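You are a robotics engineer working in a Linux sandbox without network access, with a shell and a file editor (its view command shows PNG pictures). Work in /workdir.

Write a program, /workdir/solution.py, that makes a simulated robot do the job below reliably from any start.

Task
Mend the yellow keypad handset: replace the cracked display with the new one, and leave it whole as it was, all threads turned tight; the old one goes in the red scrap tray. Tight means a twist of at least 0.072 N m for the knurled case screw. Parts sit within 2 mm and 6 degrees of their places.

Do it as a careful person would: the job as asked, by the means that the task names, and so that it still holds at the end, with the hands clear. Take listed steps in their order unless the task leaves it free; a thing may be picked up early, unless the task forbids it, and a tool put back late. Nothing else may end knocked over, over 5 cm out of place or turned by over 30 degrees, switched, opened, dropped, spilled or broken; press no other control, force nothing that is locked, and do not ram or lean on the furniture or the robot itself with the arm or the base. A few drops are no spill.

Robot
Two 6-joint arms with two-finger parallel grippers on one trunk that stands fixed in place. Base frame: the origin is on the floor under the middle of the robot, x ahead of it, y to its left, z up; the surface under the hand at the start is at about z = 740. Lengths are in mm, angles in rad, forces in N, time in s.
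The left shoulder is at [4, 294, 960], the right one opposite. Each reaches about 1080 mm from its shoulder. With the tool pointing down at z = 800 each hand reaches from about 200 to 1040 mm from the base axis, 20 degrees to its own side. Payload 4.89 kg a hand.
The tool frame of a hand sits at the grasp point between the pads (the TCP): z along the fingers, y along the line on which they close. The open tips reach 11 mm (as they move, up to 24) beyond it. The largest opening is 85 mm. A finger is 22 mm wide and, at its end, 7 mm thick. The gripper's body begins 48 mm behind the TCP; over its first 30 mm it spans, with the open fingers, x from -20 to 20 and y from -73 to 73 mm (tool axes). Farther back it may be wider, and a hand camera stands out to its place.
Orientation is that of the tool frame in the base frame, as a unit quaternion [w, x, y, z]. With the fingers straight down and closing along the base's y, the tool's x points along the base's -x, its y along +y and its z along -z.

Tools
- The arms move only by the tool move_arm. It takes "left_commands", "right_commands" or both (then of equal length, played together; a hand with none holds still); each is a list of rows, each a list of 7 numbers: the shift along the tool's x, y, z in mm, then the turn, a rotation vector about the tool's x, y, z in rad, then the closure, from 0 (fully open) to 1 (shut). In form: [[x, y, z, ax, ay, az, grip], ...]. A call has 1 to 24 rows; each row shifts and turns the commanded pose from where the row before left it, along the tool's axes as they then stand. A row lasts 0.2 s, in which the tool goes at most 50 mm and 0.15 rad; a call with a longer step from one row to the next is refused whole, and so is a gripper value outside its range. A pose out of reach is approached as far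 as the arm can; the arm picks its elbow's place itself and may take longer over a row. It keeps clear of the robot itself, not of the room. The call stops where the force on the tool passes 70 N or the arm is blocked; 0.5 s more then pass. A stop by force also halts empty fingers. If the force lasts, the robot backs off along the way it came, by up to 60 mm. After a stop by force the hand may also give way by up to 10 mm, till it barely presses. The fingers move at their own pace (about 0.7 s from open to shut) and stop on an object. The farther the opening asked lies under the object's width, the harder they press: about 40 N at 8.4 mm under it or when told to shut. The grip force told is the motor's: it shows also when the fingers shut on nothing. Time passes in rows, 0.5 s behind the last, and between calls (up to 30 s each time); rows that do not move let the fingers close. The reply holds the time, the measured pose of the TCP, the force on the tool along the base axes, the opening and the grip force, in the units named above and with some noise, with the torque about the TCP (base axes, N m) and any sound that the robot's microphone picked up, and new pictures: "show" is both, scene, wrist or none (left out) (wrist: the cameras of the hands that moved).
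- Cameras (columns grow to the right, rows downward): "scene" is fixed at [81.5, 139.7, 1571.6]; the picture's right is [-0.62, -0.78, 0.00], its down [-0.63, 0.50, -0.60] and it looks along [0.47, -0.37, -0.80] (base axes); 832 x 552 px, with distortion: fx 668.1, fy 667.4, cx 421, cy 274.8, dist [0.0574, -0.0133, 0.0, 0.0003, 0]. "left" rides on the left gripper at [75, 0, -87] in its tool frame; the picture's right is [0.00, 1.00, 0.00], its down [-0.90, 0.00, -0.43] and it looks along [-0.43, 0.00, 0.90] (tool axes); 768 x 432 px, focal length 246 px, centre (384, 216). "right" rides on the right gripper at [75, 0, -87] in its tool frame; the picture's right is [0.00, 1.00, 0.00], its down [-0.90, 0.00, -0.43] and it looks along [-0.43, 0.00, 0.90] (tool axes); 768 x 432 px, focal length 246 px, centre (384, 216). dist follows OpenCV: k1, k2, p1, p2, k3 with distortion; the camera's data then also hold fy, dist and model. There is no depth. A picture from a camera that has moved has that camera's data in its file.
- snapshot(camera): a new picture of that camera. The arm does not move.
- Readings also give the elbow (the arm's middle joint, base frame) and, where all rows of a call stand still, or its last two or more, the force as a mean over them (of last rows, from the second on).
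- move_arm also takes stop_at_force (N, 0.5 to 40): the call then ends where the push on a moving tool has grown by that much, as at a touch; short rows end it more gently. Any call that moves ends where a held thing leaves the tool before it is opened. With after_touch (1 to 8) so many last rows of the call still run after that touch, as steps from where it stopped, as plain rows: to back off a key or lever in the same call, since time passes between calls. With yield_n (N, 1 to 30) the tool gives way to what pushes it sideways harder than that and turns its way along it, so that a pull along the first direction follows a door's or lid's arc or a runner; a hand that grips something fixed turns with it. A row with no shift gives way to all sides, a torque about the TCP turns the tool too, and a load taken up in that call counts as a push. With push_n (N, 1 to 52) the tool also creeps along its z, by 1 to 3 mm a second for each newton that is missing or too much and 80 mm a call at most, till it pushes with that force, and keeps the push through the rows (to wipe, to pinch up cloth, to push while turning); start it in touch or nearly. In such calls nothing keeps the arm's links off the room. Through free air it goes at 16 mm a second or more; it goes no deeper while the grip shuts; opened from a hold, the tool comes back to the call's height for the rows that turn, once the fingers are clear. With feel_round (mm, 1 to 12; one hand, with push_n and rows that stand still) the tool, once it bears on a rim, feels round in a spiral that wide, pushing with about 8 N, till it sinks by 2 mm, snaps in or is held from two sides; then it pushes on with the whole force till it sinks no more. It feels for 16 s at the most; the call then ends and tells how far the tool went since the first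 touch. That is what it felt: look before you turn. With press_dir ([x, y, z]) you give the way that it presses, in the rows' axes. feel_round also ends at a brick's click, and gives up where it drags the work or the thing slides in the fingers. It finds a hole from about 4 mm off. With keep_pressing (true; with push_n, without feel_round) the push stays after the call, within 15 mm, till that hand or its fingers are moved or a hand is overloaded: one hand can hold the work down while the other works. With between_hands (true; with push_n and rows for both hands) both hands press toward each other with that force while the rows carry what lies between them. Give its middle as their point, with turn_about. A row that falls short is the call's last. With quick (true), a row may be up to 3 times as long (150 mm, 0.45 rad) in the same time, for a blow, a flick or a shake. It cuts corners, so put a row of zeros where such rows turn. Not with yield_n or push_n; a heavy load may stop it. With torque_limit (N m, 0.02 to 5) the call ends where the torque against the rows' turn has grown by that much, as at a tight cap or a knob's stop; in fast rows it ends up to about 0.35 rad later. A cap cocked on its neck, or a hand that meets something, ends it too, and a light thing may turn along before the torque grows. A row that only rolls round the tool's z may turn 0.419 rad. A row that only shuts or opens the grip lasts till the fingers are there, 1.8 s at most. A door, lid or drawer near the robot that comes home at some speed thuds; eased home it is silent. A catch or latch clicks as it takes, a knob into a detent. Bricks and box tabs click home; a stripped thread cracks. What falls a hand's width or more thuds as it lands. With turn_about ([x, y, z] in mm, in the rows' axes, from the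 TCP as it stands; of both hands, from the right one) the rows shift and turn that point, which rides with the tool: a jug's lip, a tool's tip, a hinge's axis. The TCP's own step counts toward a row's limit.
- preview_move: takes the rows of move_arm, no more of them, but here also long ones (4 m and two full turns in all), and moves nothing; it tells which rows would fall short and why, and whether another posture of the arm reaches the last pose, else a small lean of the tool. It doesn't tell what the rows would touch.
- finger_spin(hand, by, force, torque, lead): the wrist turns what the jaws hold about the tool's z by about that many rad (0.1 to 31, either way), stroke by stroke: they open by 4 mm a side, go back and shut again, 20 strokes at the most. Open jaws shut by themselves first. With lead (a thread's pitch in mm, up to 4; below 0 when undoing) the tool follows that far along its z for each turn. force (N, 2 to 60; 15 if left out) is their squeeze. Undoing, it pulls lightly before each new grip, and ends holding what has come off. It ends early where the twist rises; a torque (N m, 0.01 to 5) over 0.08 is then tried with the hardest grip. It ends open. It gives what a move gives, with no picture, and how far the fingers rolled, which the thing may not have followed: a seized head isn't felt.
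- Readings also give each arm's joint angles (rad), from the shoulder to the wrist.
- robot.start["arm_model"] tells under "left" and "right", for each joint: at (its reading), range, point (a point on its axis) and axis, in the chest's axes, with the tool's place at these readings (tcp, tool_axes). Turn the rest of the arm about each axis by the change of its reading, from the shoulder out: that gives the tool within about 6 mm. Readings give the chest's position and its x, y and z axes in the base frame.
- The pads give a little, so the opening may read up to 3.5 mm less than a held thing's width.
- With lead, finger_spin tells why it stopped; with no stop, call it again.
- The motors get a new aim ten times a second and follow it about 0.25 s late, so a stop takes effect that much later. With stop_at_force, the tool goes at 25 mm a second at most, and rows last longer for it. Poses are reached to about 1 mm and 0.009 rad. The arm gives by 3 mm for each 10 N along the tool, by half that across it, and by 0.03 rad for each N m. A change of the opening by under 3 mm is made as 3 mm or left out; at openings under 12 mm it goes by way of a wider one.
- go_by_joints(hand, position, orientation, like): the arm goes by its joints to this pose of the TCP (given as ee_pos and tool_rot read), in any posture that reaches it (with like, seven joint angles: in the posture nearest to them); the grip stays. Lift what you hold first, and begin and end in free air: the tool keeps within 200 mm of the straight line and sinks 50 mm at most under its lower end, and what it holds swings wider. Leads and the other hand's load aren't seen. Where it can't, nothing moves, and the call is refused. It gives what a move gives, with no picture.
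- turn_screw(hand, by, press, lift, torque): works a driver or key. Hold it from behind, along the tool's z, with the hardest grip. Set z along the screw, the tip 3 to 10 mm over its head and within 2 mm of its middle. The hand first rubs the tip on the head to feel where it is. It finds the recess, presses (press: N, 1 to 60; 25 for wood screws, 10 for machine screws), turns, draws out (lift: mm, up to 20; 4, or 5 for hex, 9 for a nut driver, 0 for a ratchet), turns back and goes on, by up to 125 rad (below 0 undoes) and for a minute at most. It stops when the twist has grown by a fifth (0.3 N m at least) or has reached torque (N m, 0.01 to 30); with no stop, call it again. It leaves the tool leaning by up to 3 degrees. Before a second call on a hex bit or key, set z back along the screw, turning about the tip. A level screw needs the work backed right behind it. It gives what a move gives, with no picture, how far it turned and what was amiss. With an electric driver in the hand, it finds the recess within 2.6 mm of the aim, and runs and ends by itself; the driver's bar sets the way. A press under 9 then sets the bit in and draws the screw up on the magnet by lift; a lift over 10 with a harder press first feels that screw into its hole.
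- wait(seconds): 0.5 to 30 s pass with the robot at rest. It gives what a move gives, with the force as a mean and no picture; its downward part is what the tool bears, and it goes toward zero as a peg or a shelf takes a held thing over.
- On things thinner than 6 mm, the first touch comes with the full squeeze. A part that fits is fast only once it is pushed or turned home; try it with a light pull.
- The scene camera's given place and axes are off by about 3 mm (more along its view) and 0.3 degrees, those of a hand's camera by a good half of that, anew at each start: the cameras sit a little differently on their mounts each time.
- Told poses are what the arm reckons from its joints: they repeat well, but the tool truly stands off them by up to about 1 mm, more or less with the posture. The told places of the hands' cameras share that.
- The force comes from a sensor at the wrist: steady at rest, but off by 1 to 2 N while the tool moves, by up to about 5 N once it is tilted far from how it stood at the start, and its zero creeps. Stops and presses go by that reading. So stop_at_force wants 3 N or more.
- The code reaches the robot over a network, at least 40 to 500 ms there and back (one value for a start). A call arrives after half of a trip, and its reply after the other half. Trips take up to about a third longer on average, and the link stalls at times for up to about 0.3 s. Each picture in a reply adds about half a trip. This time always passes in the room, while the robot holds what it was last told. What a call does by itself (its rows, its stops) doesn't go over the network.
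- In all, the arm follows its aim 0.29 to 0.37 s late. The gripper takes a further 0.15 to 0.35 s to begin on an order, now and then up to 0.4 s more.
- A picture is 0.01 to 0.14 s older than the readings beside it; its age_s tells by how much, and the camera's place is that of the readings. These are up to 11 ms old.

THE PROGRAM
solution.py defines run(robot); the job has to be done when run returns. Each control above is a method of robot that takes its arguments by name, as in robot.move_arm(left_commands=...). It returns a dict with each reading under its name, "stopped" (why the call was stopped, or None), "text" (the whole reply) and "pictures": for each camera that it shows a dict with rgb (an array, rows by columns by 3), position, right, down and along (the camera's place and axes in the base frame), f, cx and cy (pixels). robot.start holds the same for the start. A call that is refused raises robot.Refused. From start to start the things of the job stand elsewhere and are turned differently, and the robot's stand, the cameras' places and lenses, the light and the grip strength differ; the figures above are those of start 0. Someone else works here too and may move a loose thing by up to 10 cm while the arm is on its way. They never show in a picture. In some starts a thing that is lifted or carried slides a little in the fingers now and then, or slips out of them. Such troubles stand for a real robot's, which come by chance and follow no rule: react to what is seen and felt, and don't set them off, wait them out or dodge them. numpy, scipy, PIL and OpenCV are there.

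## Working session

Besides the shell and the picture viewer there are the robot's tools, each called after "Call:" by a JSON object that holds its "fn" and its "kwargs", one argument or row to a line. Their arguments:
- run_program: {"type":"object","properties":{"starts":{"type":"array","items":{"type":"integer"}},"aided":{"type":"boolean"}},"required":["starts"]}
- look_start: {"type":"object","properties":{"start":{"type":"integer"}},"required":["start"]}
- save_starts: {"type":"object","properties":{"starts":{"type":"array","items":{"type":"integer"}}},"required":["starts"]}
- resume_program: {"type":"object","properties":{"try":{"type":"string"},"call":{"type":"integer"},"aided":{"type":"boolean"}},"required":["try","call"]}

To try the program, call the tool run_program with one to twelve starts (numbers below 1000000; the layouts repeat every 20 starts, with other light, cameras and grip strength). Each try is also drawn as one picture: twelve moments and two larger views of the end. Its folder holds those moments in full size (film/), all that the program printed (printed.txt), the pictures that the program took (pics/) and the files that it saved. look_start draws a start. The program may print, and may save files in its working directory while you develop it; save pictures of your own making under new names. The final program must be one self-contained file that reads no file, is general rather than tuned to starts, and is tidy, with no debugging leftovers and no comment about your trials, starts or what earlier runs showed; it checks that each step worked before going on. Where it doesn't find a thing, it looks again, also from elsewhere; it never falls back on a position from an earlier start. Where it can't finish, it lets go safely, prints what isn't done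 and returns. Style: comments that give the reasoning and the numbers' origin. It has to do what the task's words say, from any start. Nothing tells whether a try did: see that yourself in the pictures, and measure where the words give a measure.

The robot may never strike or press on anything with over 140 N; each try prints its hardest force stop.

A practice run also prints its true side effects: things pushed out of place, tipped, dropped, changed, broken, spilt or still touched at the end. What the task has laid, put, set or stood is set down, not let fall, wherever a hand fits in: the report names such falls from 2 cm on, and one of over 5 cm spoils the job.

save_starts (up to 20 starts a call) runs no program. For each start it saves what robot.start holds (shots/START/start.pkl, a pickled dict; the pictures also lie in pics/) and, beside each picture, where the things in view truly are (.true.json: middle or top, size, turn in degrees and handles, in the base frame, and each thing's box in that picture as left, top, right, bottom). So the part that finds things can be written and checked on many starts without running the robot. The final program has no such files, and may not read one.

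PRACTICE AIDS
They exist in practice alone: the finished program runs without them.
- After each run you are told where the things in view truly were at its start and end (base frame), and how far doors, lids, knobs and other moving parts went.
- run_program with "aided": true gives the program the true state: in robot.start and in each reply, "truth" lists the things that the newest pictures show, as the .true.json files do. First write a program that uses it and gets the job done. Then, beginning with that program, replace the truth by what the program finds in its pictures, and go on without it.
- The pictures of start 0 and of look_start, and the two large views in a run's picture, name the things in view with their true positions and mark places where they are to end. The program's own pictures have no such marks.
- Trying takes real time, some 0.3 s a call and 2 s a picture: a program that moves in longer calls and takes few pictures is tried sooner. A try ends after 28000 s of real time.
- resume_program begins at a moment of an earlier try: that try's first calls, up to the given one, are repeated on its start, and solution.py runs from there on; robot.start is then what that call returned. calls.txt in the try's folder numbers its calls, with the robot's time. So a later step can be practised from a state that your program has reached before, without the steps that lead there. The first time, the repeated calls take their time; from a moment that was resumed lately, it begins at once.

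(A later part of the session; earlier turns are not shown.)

```bash
cd /workdir && cut -c1-330 runs/019_start23/debug.txt | awk '/^#1 /,/^#20 /' | cut -c1-200; cut -c1-420 runs/019_start23/debug.txt | awk '/^#3[0-9] /,0' | head -50
```

```text
#1 t=3.0 survey n=11 [450.30 299.90 1060.10 | -2 0 -2] F=[0.3, 0.2, 0.1] Tz=0.0 w=85.3 ff=0.2 q7=-0.038 
#2 t=5.4 survey n=8 [610.10 -229.30 1059.40 | -2 -0 2] F=[-0.5, 0.1, -0.4] Tz=0.0 w=85.3 ff=0.1 q7=0.099 
#3 PIC look<look<survey
      truth: new display 506,-93,752 y10 t0; lay retainer 635,-210,762 y0 t0; keypad 607,-210,767 y0 t0;  front cover 635,-210,762 y0 t0; d case screw 574,-210,768 y0 t0; d case screw 696,-210,768 y0 
      fit 564 ['LEVEL'] [609.04 -235.94 762.00 | 0 -0 2] q=0.11 d=[-0.96 -5.94 0.00 | 0 -0 2]
      fit 564 ['LEVEL'] [632.61 -210.15 762.04 | 0 -0 -0] q=0.92 d=[-1.43 -1.11 0.04 | 0 -0 -31]
      fit 564 ['LEVEL'] [632.62 -210.12 762.09 | -0 -0 3141] q=0.63 d=[-0.01 -0.04 0.04 | -0 0 0]
      fit BOARD_EDGES ['LEVEL'] [609.99 -229.24 740.00 | 0 0 9] q=0.06 d=[-0.01 0.76 -0.00 | 0 0 9]
      fit BOARD_EDGES ['LEVEL'] [590.36 -14.83 740.06 | 0 -0 176] q=0.88 d=[-1.77 -0.51 0.06 | 0 -0 -15]
      fit BOARD_EDGES ['LEVEL'] [590.10 -15.39 740.09 | 0 1 -2966] q=0.41 d=[0.36 0.50 0.03 | -0 0 -1]
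      fit BLOCK_EDGES ['LEVEL'] [610.00 -230.00 740.00 | 0 0 0] q=0.00 d=[0.00 0.00 0.00 | 0 0 0]
      fit BLOCK_EDGES ['LEVEL'] [532.43 -361.04 740.01 | -0 0 1] q=1.00 d=[0.43 0.96 0.01 | -0 0 1]
      fit TRAY_EDGES ['LEVEL'] [610.00 -230.00 740.00 | 0 0 0] q=0.00 d=[0.00 0.00 0.00 | 0 0 0]
      fit TRAY_EDGES ['LEVEL'] [675.11 -391.89 740.00 | 0 0 7] q=0.79 d=[2.00 -2.96 0.00 | 0 0 -30]
      fit TRAY_EDGES ['LOOSE'] [676.06 -394.04 737.21 | 19 5 5] q=0.93 d=[0.93 -2.16 -2.79 | 19 5 -1]
>>> done: find the handset and the fixtures
==== step 1 at call 3
#4 t=12.8 gauge n=11 [632.30 -210.60 812.20 | 2 2 1571] F=[-0.9, -0.3, 0.4] Tz=0.02 w=85.3 ff=0.1 q7=-1.44 
#5 PIC look<look<gauge
      truth: new display 506,-93,752 y10 t0; lay retainer 635,-210,762 y0 t0; keypad 607,-210,767 y0 t0; iece capsule 682,-210,767 y0 t0;  front cover 635,-210,762 y0 t0; d case screw 574,-210,768 y0 
#6 t=15.9 gauge n=10 [632.40 -210.70 811.90 | -4 -2 -1568] F=[-0.6, 0.0, 0.0] Tz=0.01 w=85.3 ff=0.2 q7=1.7 
#7 PIC look<look<gauge
      truth: new display 506,-93,752 y10 t0; lay retainer 635,-210,762 y0 t0; keypad 607,-210,767 y0 t0; iece capsule 682,-210,767 y0 t0;  front cover 635,-210,762 y0 t0; d case screw 574,-210,768 y0 
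#8 t=18.1 gauge n=6 [632.30 -210.60 812.10 | -2 -2 2] F=[-1.1, -0.2, -0.3] Tz=0.0 w=85.3 ff=0.0 q7=0.129 
#9 PIC look<look<gauge
      truth: new display 506,-93,752 y10 t0; lay retainer 635,-210,762 y0 t0; keypad 607,-210,767 y0 t0; iece capsule 682,-210,767 y0 t0;  front cover 635,-210,762 y0 t0; d case screw 574,-210,768 y0 
      fit 564 ['LEVEL'] [633.06 -210.49 762.46 | 0 -0 -1] q=0.64 d=[0.45 -0.34 0.42 | 0 -0 -1]
      fit 564 ['LEVEL'] [633.06 -210.49 762.46 | 0 -0 -1] q=0.64 d=[0.45 -0.34 0.42 | 0 -0 -1]
      fit 564 ['LOOSE'] [632.61 -210.51 763.89 | -0 0 0] q=0.92 d=[-0.45 -0.02 1.43 | -0 0 1]
      fit 564 ['LEVEL'] [632.60 -210.52 763.89 | -0 -0 -3141] q=0.54 d=[0.01 0.01 0.01 | -0 -0 0]
      calibrate mount [0.86 2.51 1.94 | 1 0 -0] at [635.50 -209.68 763.25 | 0 2 0] q=0.89
#10 t=22.5 feel_height<gauge n=5 [574.70 -209.60 811.60 | -2 -2 0] F=[-0.5, 0.3, 0.1] Tz=0.0 w=0.0 ff=17.5 q7=0.145 
#11 t=24.7 lower<feel_height<gauge n=8 [575.00 -209.50 804.30 | -2 -2 0] F=[-0.2, -0.1, 0.7] Tz=0.03 w=0.0 ff=18.0 q7=0.145 ['stopped in row 7 (right hand): the force on the tool changed by as much as
#12 t=26.1 press<feel_height<gauge n=3 [575.00 -209.50 804.30 | -2 -2 0] F=[-0.53, -0.3, 2.67] Tz=0.02 w=0.0 ff=23.1 q7=0.145 
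      calibrate mount [0.86 1.81 3.46 | 1 0 -0] at [635.50 -209.69 761.56 | 0 2 0] q=0.89
>>> done: gauge the camera and the height
#13 t=27.1  n=1 [574.40 -209.60 811.70 | -2 -2 0] F=[-0.8, -0.5, -0.4] Tz=-0.02 w=0.0 ff=17.7 q7=0.145 
==== step 2 at call 13
#14 t=29.0 unscrew<stow<take_out_screws n=3 [574.50 -209.60 811.70 | -2 -2 0] F=[-0.7, -0.2, -0.2] Tz=-0.01 w=22.1 ff=0.0 q7=0.145 
#15 PIC look<look<unscrew<stow<take_out_screws
      truth: new display 506,-93,752 y10 t0; lay retainer 635,-210,762 y0 t0; keypad 607,-210,767 y0 t0; iece capsule 682,-210,767 y0 t0;  front cover 635,-210,762 y0 t0; d case screw 574,-210,768 y0 
      fit COVER_EDGES ['LEVEL'] [635.26 -209.59 761.48 | -0 0 1] q=0.89 d=[-0.24 0.09 -0.08 | -0 0 1]
#16 t=32.6 unscrew<stow<take_out_screws n=13 [574.20 -209.40 798.90 | 6 3 -2806] F=[-0.08, 0.31, 0.24] Tz=0.02 w=22.1 ff=0.0 q7=2.951 
#17 t=37.2 unscrew<stow<take_out_screws n=16 [574.20 -209.40 799.50 | 3 -3 3096] F=[-1.0, -0.3, 2.6] Tz=0.0 w=13.7 ff=32.7 q7=-2.951 
#18 t=41.8 unscrew<stow<take_out_screws n=17 [574.10 -209.60 799.20 | 6 3 -2808] F=[-0.2, -0.3, -0.5] Tz=0.01 w=22.1 ff=0.1 q7=2.951 
#19 t=46.2 unscrew<stow<take_out_screws n=16 [574.20 -209.20 799.90 | 3 3 3098] F=[-1.1, -0.1, 2.7] Tz=-0.01 w=13.7 ff=32.6 q7=-2.953 
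#20 t=50.6 unscrew<stow<take_out_screws n=17 [573.80 -209.50 799.70 | 3 6 -2814] F=[0.0, -0.1, -0.1] Tz=0.01 w=22.5 ff=0.0 q7=2.957 
#30 PIC look<look<enter<stow<take_out_screws
      truth: new display 506,-93,752 y10 t0; lay retainer 635,-210,762 y0 t0; keypad 607,-210,767 y0 t0;  front cover 635,-210,762 y0 t0; d case screw 532,-381,780 y53 t0; d case screw 696,-210,768 y0 t0; cked display 655,-210,762 y0 t0; screw block 535,-360,740 y0 t0; d scrap tray 675,-390,740 y0 t0; handset body 635,-210,752 y0 t0
      fit BLOCK_EDGES ['LEVEL'] [532.00 -359.50 739.57 | 0 -0 8] q=0.56 d=[-0.43 1.54 0.01 | 0 -0 7]
#31 t=90.7 enter<stow<take_out_screws n=5 [531.90 -379.50 785.60 | 2 2 0] F=[-0.6, 0.0, 0.3] Tz=0.02 w=13.7 ff=32.7 q7=-0.202 
#32 t=92.3 lower<enter<stow<take_out_screws n=8 [532.10 -379.50 782.70 | 2 2 0] F=[-0.7, 0.2, 1.1] Tz=0.02 w=13.7 ff=32.6 q7=-0.202 ['stopped in row 5 (right hand): the force on the tool changed by as much as was asked; the commanded pose now l']
#33 t=93.7 press<enter<stow<take_out_screws n=3 [532.20 -379.60 782.70 | 2 2 0] F=[-1.15, 0.27, 3.32] Tz=0.03 w=13.7 ff=32.9 q7=-0.202 
#34 t=94.9 enter<stow<take_out_screws n=2 [532.00 -379.40 785.40 | 2 2 0] F=[-0.8, -0.1, 0.0] Tz=0.01 w=13.7 ff=33.0 q7=-0.202 
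#35 t=96.7 lower<enter<stow<take_out_screws n=8 [532.60 -379.50 782.40 | 2 -0 0] F=[-0.2, 0.4, 0.2] Tz=0.0 w=13.7 ff=32.6 q7=-0.202 ['stopped in row 5 (right hand): the force on the tool changed by as much as was asked; the commanded pose now l']
#36 t=98.1 press<enter<stow<take_out_screws n=3 [532.60 -379.50 782.40 | 2 2 0] F=[-0.95, 0.36, 2.55] Tz=0.02 w=13.7 ff=32.9 q7=-0.202 
#37 t=99.3 enter<stow<take_out_screws n=2 [531.30 -379.80 785.60 | 2 2 0] F=[0.0, 0.5, -0.2] Tz=0.0 w=13.7 ff=32.1 q7=-0.202 
#38 t=101.0 lower<enter<stow<take_out_screws n=8 [532.00 -379.40 782.50 | 2 2 0] F=[-0.7, 0.7, 1.1] Tz=0.01 w=13.7 ff=32.9 q7=-0.202 ['stopped in row 6 (right hand): the force on the tool changed by as much as was asked; the commanded pose now l']
#39 t=102.5 press<enter<stow<take_out_screws n=3 [532.10 -379.40 782.50 | 2 -0 0] F=[-1.23, 0.6, 2.89] Tz=0.01 w=13.7 ff=32.5 q7=-0.202 
#40 t=103.6 enter<stow<take_out_screws n=2 [531.80 -379.50 785.60 | 2 2 0] F=[-0.1, 0.2, -0.2] Tz=0.0 w=13.7 ff=32.8 q7=-0.202 
#41 t=105.5 lower<enter<stow<take_out_screws n=8 [532.20 -378.70 782.50 | 2 2 0] F=[0.0, -0.1, 0.0] Tz=0.02 w=13.7 ff=33.4 q7=-0.201 ['stopped in row 6 (right hand): the force on the tool changed by as much as was asked; the commanded pose now l']
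#42 t=106.8 press<enter<stow<take_out_screws n=3 [532.20 -378.70 782.50 | 2 2 0] F=[-0.59, -0.12, 2.53] Tz=0.02 w=13.7 ff=32.6 q7=-0.201 
#43 t=108.0 enter<stow<take_out_screws n=2 [532.40 -379.70 785.30 | 2 2 0] F=[-0.3, 0.3, -0.8] Tz=0.0 w=13.7 ff=32.6 q7=-0.202 
#44 t=109.7 lower<enter<stow<take_out_screws n=8 [532.60 -379.80 782.40 | 2 -0 0] F=[0.0, 0.7, -0.4] Tz=0.01 w=13.7 ff=33.0 q7=-0.202 ['stopped in row 5 (right hand): the force on the tool changed by as much as was asked; the commanded pose now l']
#45 t=111.1 press<enter<stow<take_out_screws n=3 [532.60 -379.90 782.40 | 2 2 0] F=[-0.7, 0.51, 2.07] Tz=0.01 w=13.7 ff=32.5 q7=-0.202 
#46 t=112.3 enter<stow<take_out_screws n=2 [533.10 -379.80 786.10 | 2 2 0] F=[-0.2, 0.1, -0.6] Tz=0.0 w=13.7 ff=32.8 q7=-0.202 
#47 t=114.1 lower<enter<stow<take_out_screws n=8 [533.70 -379.00 782.40 | 2 2 0] F=[-0.4, 0.5, 0.0] Tz=0.0 w=13.7 ff=32.7 q7=-0.201 ['stopped in row 5 (right hand): the force on the tool changed by as much as was asked; the commanded pose now l']
#48 t=115.5 press<enter<stow<take_out_screws n=3 [533.70 -379.00 782.40 | 2 2 0] F=[-1.02, 0.38, 2.75] Tz=0.0 w=13.7 ff=32.8 q7=-0.201 
#49 t=116.7 enter<stow<take_out_screws n=2 [530.70 -379.20 786.00 | 2 2 0] F=[-0.2, 0.1, -0.5] Tz=0.0 w=13.7 ff=33.1 q7=-0.202 
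#50 t=118.4 lower<enter<stow<take_out_screws n=8 [531.20 -379.30 782.60 | 2 2 0] F=[-0.4, 0.2, 1.0] Tz=0.01 w=13.7 ff=31.9 q7=-0.202 ['stopped in row 5 (right hand): the force on the tool changed by as much as was asked; the commanded pose now l']
#51 t=119.8 press<enter<stow<take_out_screws n=3 [531.20 -379.30 782.60 | 2 -0 0] F=[-0.82, 0.23, 3.22] Tz=0.02 w=13.7 ff=33.0 q7=-0.202 
>>> stopped: the lower screw does not find its hole. Not done: take out the case screws; lift off cover and retainer; put the cracked display in the scrap tray; fit the new display; put back retainer, keypad and earpiece; put back the cover; turn the case screws tight
#52 t=120.8 withdraw n=1 [531.00 -379.30 784.30 | 2 2 0] F=[-0.5, 0.7, 0.0] Tz=0.0 w=13.7 ff=33.1 q7=-0.202 
#53 t=122.1 lower<set_down<withdraw n=9 [531.10 -379.20 782.30 | 2 -0 0] F=[0.0, 0.8, 0.4] Tz=0.0 w=13.7 ff=33.0 q7=-0.202 ['stopped in row 3 (right hand): the force on the tool changed by as much as was asked; the commanded pose now l']
#54 t=124.9 withdraw n=8 [530.70 -379.30 940.10 | 2 -0 0] F=[-0.4, 0.4, -0.8] Tz=-0.02 w=25.2 ff=0.1 q7=-0.202 
```

```bash
cd /workdir && awk '/==== step 4/,/==== step 5/' runs/019_start26/debug.txt | cut -c1-260
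```

```text
==== step 4 at call 81
#82 t=207.0 locate<pick<move n=8 [654.50 -309.70 811.90 | -2 -2 -6] F=[0.3, 0.3, -0.3] Tz=0.0 w=55.3 ff=0.0 q7=-0.033 
#83 PIC look<look<locate<pick<move
      truth: new display 491,-154,752 y-5 t0; lay retainer 665,-157,752 y-5 t0; keypad 637,-155,757 y-5 t0; iece capsule 711,-161,757 y-5 t0;  front cover 655,-56,749 y-5 t0; d case screw 534,-480,746 y63 t0; d case screw 535,-440,746 y63 t0; cked display 655,
      fit DISPLAY_EDGES ['LEVEL'] [654.45 -309.53 761.97 | -0 -0 1] q=0.84 d=[-0.36 0.20 0.01 | -0 -0 1]
      fit DISPLAY_EDGES ['LEVEL'] [654.43 -309.41 761.97 | 0 -0 9] q=0.82 d=[-0.42 -1.00 0.01 | 0 -0 -35]
      fit DISPLAY_EDGES ['LEVEL'] [619.23 -306.26 741.96 | -0 0 3098] q=0.52 d=[-0.47 0.50 0.00 | 0 0 45]
      fit DISPLAY_EDGES ['LEVEL'] [658.70 -306.26 750.96 | 0 0 8] q=0.69 d=[-0.13 -0.53 0.00 | 0 0 -36]
      fit DISPLAY_EDGES ['LEVEL'] [654.43 -309.41 761.97 | 0 -0 9] q=0.82 d=[-0.42 -1.00 0.01 | 0 -0 -35]
      fit DISPLAY_EDGES ['LEVEL'] [654.99 -309.54 761.98 | 0 -0 -3141] q=0.57 d=[-0.54 0.02 0.01 | -0 0 -0]
#84 t=208.8 pick<move<scrap_old_display n=3 [654.70 -309.70 793.40 | -2 -2 0] F=[-0.1, 0.2, 0.9] Tz=-0.01 w=55.3 ff=0.0 q7=-0.04 
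#85 t=210.2 lower<pick<move<scrap_old_display n=3 [654.60 -309.80 785.60 | -2 -2 0] F=[0.0, 0.2, 0.6] Tz=-0.01 w=55.3 ff=0.0 q7=-0.04 
#86 t=212.4 pick<move<scrap_old_display n=1 [654.60 -309.80 785.90 | -2 -2 0] F=[0.26, 0.26, 0.76] Tz=0.0 w=43.9 ff=34.7 q7=-0.04 
#87 t=215.8 bring<put<move n=13 [674.00 -488.40 802.40 | -4 6 -8] F=[0.1, 0.2, 0.0] Tz=0.0 w=43.9 ff=34.8 q7=-0.319 
#88 PIC look<bring<put<move<scrap_old_display
      truth: new display 491,-154,752 y-5 t0; lay retainer 665,-157,752 y-5 t0; keypad 637,-155,757 y-5 t0;  front cover 655,-56,749 y-5 t0; d case screw 534,-480,746 y63 t0; d case screw 535,-440,746 y63 t0; cked display 674,-488,778 y0 t0; d scrap tray 675,-
      fit DISPLAY_EDGES ['IN_PADS'] [673.26 -488.47 778.71 | -4 9 -8] q=0.88 d=[-0.40 0.02 -0.06 | -0 3 -0]
      fit TRAY_EDGES ['LEVEL'] [674.36 -489.86 739.95 | -0 -0 0] q=1.00 d=[0.03 -1.73 -0.01 | -0 -0 8]
#89 t=217.1 put<move<scrap_old_display n=5 [674.70 -489.90 790.50 | 0 -0 -2] F=[-0.2, 0.0, -0.3] Tz=-0.01 w=32.8 ff=0.2 q7=-0.33 ['stopped in row 4 (right hand): the held thing left the tool; the commanded pose is now the measured one']
>>> cracked display: stopped in row 4 (right hand): the held thing left the tool; the commanded pose is now the measured one
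#90 t=219.5 locate<pick<move n=7 [674.60 -489.70 812.00 | 0 0 -4] F=[0.5, 0.7, -0.1] Tz=-0.03 w=54.7 ff=0.0 q7=-0.328 
#91 PIC look<look<locate<pick<move
      truth: new display 491,-154,752 y-5 t0; lay retainer 665,-157,752 y-5 t0; keypad 637,-155,757 y-5 t0;  front cover 655,-56,749 y-5 t0; d case screw 534,-480,746 y63 t0; d case screw 535,-440,746 y63 t0; cked display 674,-493,744 y-20 t0; d scrap tray 675
      fit DISPLAY_EDGES ['LEVEL'] [674.33 -491.21 766.81 | 0 0 -7] q=0.18 d=[0.23 -1.33 -0.00 | 0 0 -5]
      fit DISPLAY_EDGES ['LEVEL'] [665.79 -492.69 766.81 | 0 0 -380] q=0.55 d=[0.48 1.50 0.00 | 0 0 20]
      fit DISPLAY_EDGES ['LEVEL'] [674.23 -492.62 741.97 | -0 -0 -359] q=0.79 d=[0.14 -0.01 0.01 | -0 -0 41]
      fit DISPLAY_EDGES ['LEVEL'] [670.71 -493.88 750.96 | -0 -0 -366] q=0.73 d=[0.56 0.24 -0.00 | -0 -0 34]
      fit DISPLAY_EDGES ['LEVEL'] [666.35 -495.52 761.96 | -0 -0 -376] q=0.62 d=[0.87 -1.41 -0.00 | -0 -0 25]
      fit DISPLAY_EDGES ['LOOSE'] [673.47 -492.76 744.17 | -1 -4 -352] q=0.92 d=[-0.66 -0.40 2.20 | 0 -4 7]
      fit DISPLAY_EDGES ['LEVEL'] [674.77 -492.81 741.98 | -0 -0 2785] q=0.40 d=[-0.58 -0.01 0.01 | -0 0 3]
#92 t=221.6 locate<pick<move n=4 [674.30 -492.80 811.90 | 0 -0 -360] F=[0.0, 0.6, -0.1] Tz=-0.01 w=54.7 ff=0.1 q7=0.023 
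#93 PIC look<look<locate<pick<move
      truth: new display 491,-154,752 y-5 t0; lay retainer 665,-157,752 y-5 t0; keypad 637,-155,757 y-5 t0;  front cover 655,-56,749 y-5 t0; d case screw 534,-480,746 y63 t0; d case screw 535,-440,746 y63 t0; cked display 674,-493,744 y-20 t0; d scrap tray 675
      fit DISPLAY_EDGES ['LEVEL'] [674.09 -493.01 741.98 | -0 0 -355] q=0.79 d=[0.01 -0.42 0.01 | -0 -0 4]
      fit DISPLAY_EDGES ['LEVEL'] [674.07 -493.03 741.98 | 0 -0 -343] q=0.82 d=[-0.02 -0.44 0.01 | 0 -0 -28]
      fit DISPLAY_EDGES ['LEVEL'] [674.08 -493.03 741.97 | 0 -0 -343] q=0.82 d=[-0.01 -0.44 0.01 | 0 -0 -28]
      fit DISPLAY_EDGES ['LEVEL'] [670.80 -492.98 750.96 | -0 0 -373] q=0.66 d=[0.67 -0.11 0.00 | -0 0 30]
      fit DISPLAY_EDGES ['LEVEL'] [668.20 -488.73 761.96 | 0 0 -311] q=0.52 d=[0.23 1.35 -0.00 | 0 0 4]
      fit DISPLAY_EDGES ['LOOSE'] [673.73 -492.92 743.48 | 0 -13 -350] q=0.93 d=[-0.37 -0.04 1.51 | 2 -12 5]
      fit DISPLAY_EDGES ['LEVEL'] [674.67 -493.24 741.99 | -0 0 2795] q=0.44 d=[-0.62 0.01 0.01 | 0 0 9]
#94 t=223.6 pick<move<scrap_old_display n=4 [673.50 -493.10 772.70 | 0 -0 -356] F=[0.7, 0.2, 0.6] Tz=0.0 w=54.7 ff=0.0 q7=0.019 
#95 t=225.0 lower<pick<move<scrap_old_display n=3 [674.60 -493.20 764.40 | 0 -0 -356] F=[0.2, 0.3, 0.2] Tz=0.01 w=54.7 ff=0.0 q7=0.019 
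#96 t=227.2 pick<move<scrap_old_display n=1 [674.10 -493.30 766.30 | 0 -2 -356] F=[0.19, 0.3, 3.69] Tz=0.0 w=43.9 ff=34.8 q7=0.019 
#97 t=229.6 bring<put<move n=8 [675.40 -489.60 801.40 | 0 -4 -4] F=[0.1, 0.4, 0.4] Tz=-0.03 w=43.9 ff=35.1 q7=-0.328 
#98 PIC look<bring<put<move<scrap_old_display
      truth: new display 491,-154,752 y-5 t0; lay retainer 665,-157,752 y-5 t0; keypad 637,-155,757 y-5 t0;  front cover 655,-56,749 y-5 t0; d case screw 534,-480,746 y63 t0; d case screw 535,-440,746 y63 t0; cked display 675,-489,779 y0 t0; d scrap tray 676,-
      fit DISPLAY_EDGES ['IN_PADS'] [674.53 -489.56 778.88 | -0 -5 -4] q=0.83 d=[-0.42 0.04 -0.09 | -0 -1 -0]
      fit TRAY_EDGES ['LEVEL'] [675.38 -488.46 739.95 | -0 -0 -0] q=0.99 d=[1.02 1.39 -0.01 | -0 -0 -1]
#99 t=231.5 put<move<scrap_old_display n=5 [676.00 -488.40 770.60 | 0 -4 4] F=[0.6, 0.4, 0.5] Tz=-0.01 w=43.9 ff=34.9 q7=-0.333 
#100 t=233.3 lower<put<move<scrap_old_display n=5 [675.80 -488.50 766.10 | 0 -4 4] F=[0.4, 0.1, 1.4] Tz=-0.01 w=43.9 ff=34.7 q7=-0.333 ['stopped in row 5 (right hand): the force on the tool changed by as much as was asked; the commanded pose now l']
#101 t=234.7 press<put<move<scrap_old_display n=3 [675.80 -488.50 766.10 | 0 -2 4] F=[0.4, -0.11, 2.91] Tz=-0.01 w=43.9 ff=35.7 q7=-0.333 
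>>>    put cracked display [-0.55  0.01 -0.38  0.   -0.    0.  ]
#102 t=237.4 locate<sits<move n=8 [675.60 -488.30 811.90 | 0 -2 4] F=[0.2, -0.2, 0.7] Tz=-0.03 w=54.7 ff=0.1 q7=-0.333 
#103 PIC look<look<locate<sits<move
      truth: new display 491,-154,752 y-5 t0; lay retainer 665,-157,752 y-5 t0; keypad 637,-155,757 y-5 t0;  front cover 655,-56,749 y-5 t0; d case screw 534,-480,746 y63 t0; d case screw 535,-440,746 y63 t0; cked display 676,-488,744 y0 t0; d scrap tray 676,-
      fit DISPLAY_EDGES ['LEVEL'] [675.23 -487.77 743.97 | 0 -0 8] q=0.91 d=[-0.15 0.70 0.00 | 0 -0 8]
      fit DISPLAY_EDGES ['LEVEL'] [675.30 -487.75 743.97 | 0 0 -3133] q=0.50 d=[-0.07 -0.02 0.00 | -0 0 0]
>>> done: put the cracked display in the scrap tray
==== step 5 at call 103
```

```bash
cd /workdir && wc -l src/*.py && cat src/vision.py
```

```text
  118 src/hand.py
  501 src/job.py
   41 src/models.py
  310 src/vision.py
  970 total
import cv2
import numpy as np
from scipy.spatial.transform import Rotation


# --------------------------------------------------------------------------- poses

def pose(xyz=(0, 0, 0), turn=(0, 0, 0)):
    """4 x 4 pose from a place and a rotation vector."""
    T = np.eye(4)
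    T[:3, :3] = Rotation.from_rotvec(turn).as_matrix()
    T[:3, 3] = xyz
    return T


def flat(x, y, z, yaw=0.0):
    return pose((x, y, z), (0, 0, yaw))


def inv(T):
    return np.linalg.inv(T)


def apply(T, points):
    return np.asarray(points, float) @ T[:3, :3].T + T[:3, 3]


def twist(T):
    """Shift and rotation vector of a pose, as six numbers."""
    return np.r_[T[:3, 3], Rotation.from_matrix(T[:3, :3]).as_rotvec()]


def yaw_of(T):
    return float(np.arctan2(T[1, 0], T[0, 0]))


def tilt_of(T):
    return float(np.arccos(np.clip(T[2, 2], -1, 1)))


def levelled(T):
    return flat(*T[:3, 3], yaw_of(T))


def raised(T, dz):
    return pose((0, 0, dz)) @ T


def at_height(T, z):
    return raised(T, z - T[2, 3])


def apart(A, B):
    """The distance between two poses, seen from above."""
    return float(np.linalg.norm(A[:2, 3] - B[:2, 3]))


def wrap(angle):
    return (angle + np.pi) % (2 * np.pi) - np.pi


def finger_reach(opening):
    """How far the fingertips stand beyond the TCP: they ride on links 57 mm long."""
    return np.sqrt(57.15 ** 2 - (opening / 2 - 4.9) ** 2) - 32.8


# --------------------------------------------------------------------------- edge models

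# Colour differences (weights of R, G, B) that rise across an edge from outside to inside.
LIGHT = np.array([1, 1, 1]) / 3
YELLOW = np.array([0.5, 0.5, -1])
GREEN = np.array([-1.0, 1, 0])
RED = np.array([1, -0.5, -0.5])
ORANGE = np.array([1.0, 0, -1])
PALE = np.array([1.0, 0, 0])  # white on the blue cradle
WHITE = np.array([0, 0, 1.0]) # white on the beige bench
ANY = np.zeros(3)             # for outlines whose background varies: any change of colour counts


def outline(centre, size, colour, radius=0.0, wall=0.0, hole=False, spacing=2.0):
    """Edge samples round a level, rounded rectangle (a circle where the radius is half the size).

    A row holds the point, the outward normal in the plane, the colour weights and the height of the
    side wall below the point. Where that wall faces the camera, its foot is the edge that shows.
    """
    a, b = size[0] / 2 - radius, size[1] / 2 - radius
    samples = []
    for k, (far, half) in enumerate(((a, b), (b, a), (a, b), (b, a))):
        out = np.array([np.cos(k * np.pi / 2), np.sin(k * np.pi / 2)])
        along = np.array([-out[1], out[0]])
        usable = half - (0 if radius else min(1.0, half / 2))   # blur rounds sharp corners off
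        count = int(np.ceil(2 * usable / spacing))
        for s in (np.arange(count) + 0.5) / max(count, 1) * 2 - 1:
            samples.append(((far + radius) * out + s * usable * along, out))
        count = int(np.ceil(radius * np.pi / 2 / spacing))
        for t in (np.arange(count) + 0.5) / max(count, 1) * np.pi / 2:
            normal = np.cos(t) * out + np.sin(t) * along
            samples.append((far * out + half * along + radius * normal, normal))
    sign = -1 if hole else 1
    return np.array([[centre[0] + p[0], centre[1] + p[1], centre[2], *(sign * n), *colour, wall]
                     for p, n in samples])


def disc(centre, diameter, colour, wall=0.0, hole=False, spacing=1.5):
    return outline(centre, (diameter, diameter), colour, diameter / 2, wall, hole, spacing)


def shifted(edges, xyz):
    edges = edges.copy()
    edges[:, :3] += xyz
    return edges


def edge_points(edges, T, eye):
    """The samples as seen from the eye: points in the part's frame, and normals in the base frame."""
    points = edges[:, :3].copy()
    normals = np.c_[edges[:, 3:5], np.zeros(len(edges))] @ T[:3, :3].T
    facing = np.sum((eye - apply(T, points)) * normals, 1) > 0
    points[facing, 2] -= edges[facing, 8]
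    return points, normals


# --------------------------------------------------------------------------- pictures

GAMMA = 2.0


class View:
    """A picture of the hand camera, with the camera's pose and the part of it that the gripper hides."""

    def __init__(self, picture, tool, opening, mount):
        self.told = np.eye(4)
        axes = np.column_stack([picture[k] for k in ('right', 'down', 'along')])
        self.told[:3, :3] = Rotation.from_matrix(axes).as_matrix()
        self.told[:3, 3] = picture['position']
        self.camera = self.told @ mount
        self.tool = tool
        self.focal = np.array([picture['f'], picture.get('fy', picture['f'])])
        self.centre = np.array([picture['cx'], picture['cy']]) - 0.5
        rgb = picture['rgb'].astype(np.float32)
        self.free = self._free_of_gripper(rgb.shape[:2], opening)
        # Contrast thresholds are given for a picture whose bright quarter begins at 1.
        rgb /= max(np.percentile(rgb[self.free > 0].mean(1), 75), 1.0)
        self.rgb = cv2.GaussianBlur(rgb, (0, 0), 0.6)
        # The lens blurs light, not pixel values: in those, bright things look bigger than they are.
        self.light = cv2.GaussianBlur(rgb ** GAMMA, (0, 0), 0.6)

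    def project(self, points, camera=None):
        local = apply(inv(self.camera if camera is None else camera), points)
        return self.centre + self.focal * local[..., :2] / np.maximum(local[..., 2:], 1.0)

    def sample(self, image, pixels):
        pixels = pixels.astype(np.float32)
        return cv2.remap(image, pixels[..., 0], pixels[..., 1], cv2.INTER_LINEAR, borderValue=0)

    def _free_of_gripper(self, shape, opening):
        free = np.full(shape, 1, np.uint8)
        tip, inner = finger_reach(opening), opening / 2
        for side in (-1, 1):
            pad = [(x, y, z) for x in (-11, 11) for y in (inner, inner + 7.5) for z in (tip, tip - 38)]
            links = [(x, y, z) for x in (-14, 14) for y, z in
                     ((inner + 5, tip - 45), (inner + 26, tip - 43))]
            links += [(x, y, -62) for x in (-20, 20) for y in (16, 66)]
            for box in (pad, links):
                pixels = self.project(apply(self.tool, np.array(box) * (1, side, 1)))
                cv2.fillConvexPoly(free, cv2.convexHull(np.round(pixels).astype(np.int32)), 0)
        palm = [(x, y, z) for x in (-20, 20) for y in (-30, 30) for z in (-57, -70)]
        pixels = self.project(apply(self.tool, palm))
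        cv2.fillConvexPoly(free, cv2.convexHull(np.round(pixels).astype(np.int32)), 0)
        # The margin covers the error of the camera's told mount.
        return cv2.erode(free, np.ones((9, 9), np.uint8), borderValue=0).astype(np.float32)

    def hide(self, edges, T):
        """Leaves out of account what a thing covers, so that its edges aren't taken for another's."""
        feet = edges[:, :3] * (1, 1, 0)
        pixels = self.project(apply(T, np.vstack([edges[:, :3], feet])))
        hull = cv2.convexHull(np.round(pixels).astype(np.int32))
        cv2.fillConvexPoly(self.free, hull, 0)
        cv2.polylines(self.free, [hull], True, 0, 5)

    def in_sight(self, edges, T):
        """The share of the samples that the picture would show."""
        return self.sample(self.free, self.project(apply(T, edges[:, :3]))[None]).mean()

    def find_edges(self, edges, T, reach):
        """Looks across each sample for its edge, up to reach pixels either way.

        Returns the samples in sight: their points, the edge's normal and place in the picture, and
        whether one was found.
        """
        points, normals = edge_points(edges, T, self.camera[:3, 3])
        world = apply(T, points)
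        at = self.project(world)
        tangent = self.project(world + 0.1 * np.cross(T[:3, 2], normals)) - at
        tangent /= np.linalg.norm(tangent, axis=1, keepdims=True) + 1e-9
        across = np.c_[tangent[:, 1], -tangent[:, 0]]
        across *= np.sign(np.sum(across * (self.project(world + 0.1 * normals) - at), 1))[:, None]
        seen = self.sample(self.free, at[None])[0] > 0.99
        offsets = np.arange(-reach - 1.5, reach + 1.51, 0.5)
        line = at[:, None] + offsets[None, :, None] * across[:, None]

        def steps(image):
            profile = sum(self.sample(image, line + s * tangent[:, None]) for s in (-1, 0, 1)) / 3
            change, colours = profile[:, :-4] - profile[:, 4:], edges[:, 5:8]
            return np.where(colours.any(1)[:, None], np.einsum('nkc,nc->nk', change, colours),
                            np.sqrt(np.mean(change ** 2, 2)))

        step, contrast = steps(self.light), steps(self.rgb)[:, 1:-1]
        left, mid, right = step[:, :-2], step[:, 1:-1], step[:, 2:]
        offsets = offsets[3:-3]
        # Of the peaks, a near one is preferred unless a far one is much stronger.
        worth = np.where((mid >= left) & (mid > right) & (contrast > 0.03),
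                         np.sqrt(np.abs(contrast)) / (1 + (offsets / reach) ** 2), 0)
        rows, best = np.arange(len(at)), worth.argmax(1)
        left, mid, right = left[rows, best], mid[rows, best], right[rows, best]
        found = worth[rows, best] > 0
        fine = np.where(found, 0.25 * (right - left) / np.maximum(2 * mid - left - right, 1e-6), 0)
        place = at + (offsets[best] + fine)[:, None] * across
        return points[seen], across[seen], place[seen], found[seen]

    def fit(self, edges, T, spread, reaches=(4, 2.5, 1.5, 1.5)):
        """Refines a part's pose by its edges. Spread: how far each of the six numbers may be off.

        Returns the pose and the share of the samples in sight that lie on an edge.
        """
        start, change = T, np.zeros(6)
        for reach in reaches:
            points, across, place, found = self.find_edges(edges, T, reach)
            if found.sum() < 6:
                return T, 0.0

            def misses(c):
                at = self.project(apply(start @ pose(c[:3], c[3:]), points[found]))
                return np.sum((at - place[found]) * across[found], 1)

            change = robust_solve(misses, change, spread, reach)
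            T = start @ pose(change[:3], change[3:])
        return T, np.sum(np.abs(misses(change)) < 0.7) / max(len(points), 0.3 * len(edges))

    def search(self, edges, centre, reach, yaws, cell):
        """The level pose within reach of the centre (and at its height) that suits the edges best."""
        cells = int(np.ceil(reach / cell))
        margin = int(np.ceil(np.hypot(edges[:, 0], edges[:, 1]).max() / cell)) + 1
        axis = np.arange(-cells - margin, cells + margin + 1) * cell
        grid = np.stack([*np.meshgrid(axis, axis, indexing='ij'), np.zeros((len(axis),) * 2)], -1) + centre
        blur = max(0.5, 0.5 * cell * self.focal[0] / np.linalg.norm(self.camera[:3, 3] - centre))
        smooth = cv2.GaussianBlur(self.rgb, (0, 0), blur)
        maps = {}

        def slopes(height, colour):
            """Unit gradients of a top view at that height, as complex numbers; faint ones count for less."""
            if (height, colour) not in maps:
                pixels = self.project(grid + (0, 0, height))
                gx, gy = np.gradient(cv2.GaussianBlur(self.sample(smooth, pixels), (0, 0), 0.8), axis=(0, 1))
                slope = gx + 1j * gy
                # Squaring doubles the angle, which drops an edge's sign.
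                slope = slope @ np.float32(colour) if any(colour) else np.mean(slope ** 2, 2)
                faint = 0.02 if any(colour) else 0.02 ** 2
                maps[height, colour] = slope * (self.sample(self.free, pixels) > 0.99) / (np.abs(slope) + faint)
            return maps[height, colour]

        best, size = (-np.inf, None), 2 * cells + 1
        for yaw in yaws:
            T = flat(*centre, yaw)
            points, normals = edge_points(edges, T, self.camera[:3, 3])
            corners = np.round((apply(T, points) - centre)[:, :2] / cell).astype(int) + margin
            score = np.zeros((size, size), np.float32)
            for (i, j), point, normal, edge in zip(corners, points, normals, edges):
                inward = complex(-normal[0], normal[1]) ** (1 if edge[5:8].any() else 2)
                score += (inward * slopes(point[2], tuple(edge[5:8]))[i:i + size, j:j + size]).real
            i, j = np.unravel_index(score.argmax(), score.shape)
            if score[i, j] > best[0]:
                best = score[i, j], flat(*(centre + np.array([i - cells, j - cells, 0]) * cell), yaw)
        return best[1], best[0] / len(edges)


def robust_solve(misses, start, spread, reach):
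    """Least squares on misses in pixels, with outliers faded out and each unknown held near zero."""
    x, spread = np.array(start, float), np.array(spread, float)
    for scale in np.geomspace(max(reach, 0.5), max(reach / 4, 0.4), 4):
        now = misses(x)
        slope = np.column_stack([(misses(x + 1e-3 * d) - now) / 1e-3 for d in np.diag(spread)])
        # Neighbouring samples err alike, so each counts as good to a pixel only.
        weight = 1 / (1 + (now / scale) ** 2) ** 2
        normal = slope.T @ (weight[:, None] * slope) + np.eye(len(x))
        x -= spread * np.linalg.solve(normal, slope.T @ (weight * now) + x / spread)
    return x


def calibrate(views, edges, T, height_spread):
    """The error of the camera's mount and the pose of a level thing, from views of it from all round.

    The thing stays put while the camera's error turns with the hand, which tells the two apart.
    """
    start, mount, x = T, np.eye(4), np.zeros(12)
    spread = [1.5, 1.5, 2.5, 0.004, 0.004, 0.004, 3, 3, height_spread, 0.002, 0.002, 0.03]
    for reach in (7, 5, 3, 1.5, 1.5):
        for view in views:
            view.camera = view.told @ mount
        sightings = [view.find_edges(edges, T, reach) for view in views]

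        def misses(c):
            thing, fix = start @ pose(c[6:9], c[9:]), pose(c[:3], c[3:6])
            return np.concatenate([np.sum((view.project(apply(thing, points), view.told @ fix) - place)
                                          * across, 1)[found]
                                   for view, (points, across, place, found) in zip(views, sightings)])

        x = robust_solve(misses, x, spread, reach)
        mount, T = pose(x[:3], x[3:6]), start @ pose(x[6:9], x[9:])
    return mount, T, np.sum(np.abs(misses(x)) < 0.7) / sum(len(s[0]) for s in sightings)
```

```bash
cd /workdir && cat src/models.py src/hand.py
```

```text
from vision import *

# --------------------------------------------------------------------------- the things of the job
# Sizes are in mm, measured in close-up pictures. A part's frame has its origin in the middle of its
# underside, and x runs from the keypad's end of the handset to the earpiece's end. The handset's own
# frame lies in the top face of its black body, where display, retainer and cover all rest.

BENCH = 740.0                 # from the robot's description; a touch on the handset refines it
BODY_TOP = 22.0               # above the bench
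COVER_TOP = 11.5
SCREW_X = (-61.0, 61.0)
SCREW_HEAD = 7.1              # height of the knurled head; a screw's origin lies under it
SCREW_SHANK = 6.0

CRADLE_EDGES = np.vstack([outline((0, 0, -13.9), (171.9, 93.9), -ORANGE, 6.3, spacing=4)]
                         + [disc((x, y, -12.9), 6, PALE, spacing=2) for x in (-79, 79) for y in (-40, 40)])
COVER_EDGES = np.vstack([outline((0, 0, COVER_TOP), (136.1, 58.1), YELLOW, 7.4, wall=COVER_TOP, spacing=3),
                         outline((21, 0, COVER_TOP), (39.7, 37.7), YELLOW, hole=True, spacing=3),
                         outline((-28, 0, COVER_TOP), (40.4, 39.2), YELLOW, hole=True, spacing=3)])
BOSS_EDGES = np.vstack([disc((x, 0, 10), size, colour, hole=hole, spacing=1.2) for x in SCREW_X
                        for size, colour, hole in ((10.2, YELLOW, False), (3.9, LIGHT, True))])
SHELL_EDGES = np.vstack([outline((0, 0, 0), (136, 58.1), ORANGE, 7.4, wall=10, spacing=4), BOSS_EDGES])
BODY_EDGES = np.vstack([SHELL_EDGES, outline((0, 0, 0.2), (102, 46.1), GREEN, 2, spacing=3)])
RETAINER_EDGES = np.vstack([outline((0, 0, 5.2), (106.5, 50.2), ANY, 2, spacing=3),
                            outline((21, 0, 5.2), (39.8, 37.7), ANY, hole=True, spacing=3)])
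KEYPAD_EDGES = np.vstack([outline((x, y, 7.2), (6.2, 10.9), LIGHT, spacing=4)
                          for x in (-16, -8, 0, 8) for y in (-13, 0, 13)]
                         + [outline((16, y, 7.2), (6.2, 10.9), colour, spacing=2)
                            for y, colour in ((-13, RED), (13, GREEN))])
EARPIECE_EDGES = np.vstack([outline((0, 0, 4), (8.6, 22.1), RED, 1, wall=4, spacing=1.5),
                            outline((0, 0, 4), (3, 15.2), RED, hole=True, spacing=1.5)])
TAB_EDGES = outline((-21.6, 0, 4), (2.7, 18.1), ORANGE, spacing=0.8)
DISPLAY_EDGES = np.vstack([outline((0, 0, 4), (45.8, 43.8), ANY, spacing=3), TAB_EDGES])
SCREW_EDGES = disc((0, 0, SCREW_HEAD), 13.5, ANY, wall=SCREW_HEAD, spacing=0.7)
BLOCK_EDGES = outline((0, 0, 12), (34.2, 76.2), WHITE, 3.5, spacing=3)
TRAY_EDGES = outline((0, 0, 22), (109.5, 129.7), RED, 10, wall=18, spacing=5)
BOARD_EDGES = np.vstack([outline((0, 0, 5), (290, 200), GREEN, 9, spacing=8),
                         outline((55, 50, 19), (112, 30), LIGHT, spacing=5),
                         outline((73, -50, 16), (94, 32), LIGHT, spacing=5),
                         outline((-100, 50, 12), (28, 28), LIGHT, spacing=5),
                         outline((-30, -50, 12), (8, 18), LIGHT, spacing=5)])
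from vision import *

# --------------------------------------------------------------------------- the arm

FLIP = np.diag([-1.0, 1, -1, 1])
WRIST_LIMIT = 2.95            # the last joint's range is 3.05 either way


class Mishap(Exception):
    """A move went wrong, for instance because a part slipped out. The step can be tried again."""


class Hand:
    """One arm. Its poses are upright: flat(x, y, z, 0) has the fingers down and the camera toward the robot.

    Moves are first queued as rows and then sent together by go(), as every call costs time.
    """

    def __init__(self, robot, side):
        self.robot, self.side = robot, side
        self.mount = np.eye(4)
        self.rows = []
        self._read(robot.start)
        self.aim = self.at.copy()
        self.closure = float(np.clip(1 - self.opening / 85, 0, 1))

    def _read(self, reply):
        def told(name):
            return reply[f'{self.side}_{name}']
        w, x, y, z = told('tool_rot')
        self.at = pose(told('ee_pos'), Rotation.from_quat([x, y, z, w]).as_rotvec()) @ FLIP
        self.opening = told('width')
        self.force = np.array(reply.get(f'{self.side}_mean force', told('force')))
        self.torque = told('ft_torque')[2]
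        self.wrist = told('joint angles')[6]

    def _row(self, shift=(0, 0, 0), turn=(0, 0, 0)):
        """Queues one row in the upright axes, rounded as the arm will round it."""
        shift, turn = np.round(shift, 1), np.round(turn, 3)
        self.aim = self.aim @ pose(shift, turn)
        self.wrist -= turn[2]
        self.rows.append([*map(float, FLIP[:3, :3] @ shift), *map(float, FLIP[:3, :3] @ turn), self.closure])

    def rest(self, rows=1):
        for _ in range(rows):
            self._row()
        return self

    def jaws(self, opening):
        self.closure = float(np.clip(1 - opening / 85, 0, 1))
        return self.rest()

    def roll(self, angle):
        """Rolls about the fingers' axis; above 0 is clockwise from above, the way a screw goes in."""
        count = int(np.ceil(abs(angle) / 0.417))
        for step in np.diff(np.round(np.linspace(0, angle, count + 1), 3)):
            self._row(turn=(0, 0, -step))
        return self

    def to(self, goal, step=35.0):
        """Goes straight to the goal, after rolling the way round that the wrist allows."""
        roll = -wrap(yaw_of(goal) - yaw_of(self.aim))
        if abs(self.wrist + roll) > WRIST_LIMIT + 0.05:
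            roll -= np.sign(roll) * 2 * np.pi
        if abs(roll) > 0.3:
            self.roll(roll)
        start = self.aim
        change = twist(inv(start) @ goal)
        count = int(max(1, np.ceil(np.linalg.norm(change[:3]) / step), np.ceil(np.linalg.norm(change[3:]) / 0.12)))
        for share in np.arange(1, count + 1) / count:
            row = twist(inv(self.aim) @ start @ pose(share * change[:3], share * change[3:]))
            self._row(row[:3], row[3:])
        return self

    def by(self, dz, step=35.0):
        return self.to(raised(self.aim, dz), step)

    def align(self, goal):
        """Goes to a goal close by. The arm ignores turns under 0.009 rad, so it swings wider and back."""
        return self.to(goal @ flat(0, 0, 0, 0.022)).to(goal)

    def go(self, **options):
        """Sends the queued rows. Returns whether a guarded move ended at a touch."""
        rows, self.rows = self.rows, []
        for first in range(0, len(rows), 24):
            reply = self.robot.move_arm(**{f'{self.side}_commands': rows[first:first + 24]}, show='none', **options)
            self._read(reply)
            why = reply['stopped']
            if why and 'stop_at_force' in options and 'as was asked' in why:
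                self.aim = at_height(self.aim, self.at[2, 3])
                return True
            if why or 'out of reach' in reply['text']:
                self.aim = self.at.copy()
                raise Mishap(why or 'a pose is out of reach')
        return False

    def arrive(self):
        """Ends a move in free air, and learns from it how the arm's landings lie off their aims."""
        turned = any(np.linalg.norm(row[3:6]) > 0.015 for row in self.rows)
        self.rest().go()
        miss = twist(inv(self.aim) @ self.at)
        if np.linalg.norm(miss[:3]) > 5:
            self.aim = self.at.copy()
            raise Mishap('the arm fell short of its goal')
        # Each landing scatters by 0.25 mm on its own, so only a part of the miss is taken over.
        self.aim = self.aim @ pose(0.3 * miss[:3], 0.3 * turned * miss[3:])

    def lower(self, depth, step=1.5):
        """Goes down by the depth or till it touches; slowly, as a stop takes 0.3 s to act."""
        return self.by(-depth, step).go(stop_at_force=3.5)

    def press(self, depth=1.2):
        """Leans on what it touches; the arm gives like a spring of 3.3 N a millimetre."""
        self.to(at_height(self.aim, self.at[2, 3] - depth)).rest(2).go()

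    def look(self):
        picture = self.robot.snapshot(camera=self.side)['pictures'][self.side]
        return View(picture, self.at @ FLIP, self.opening, self.mount)
```

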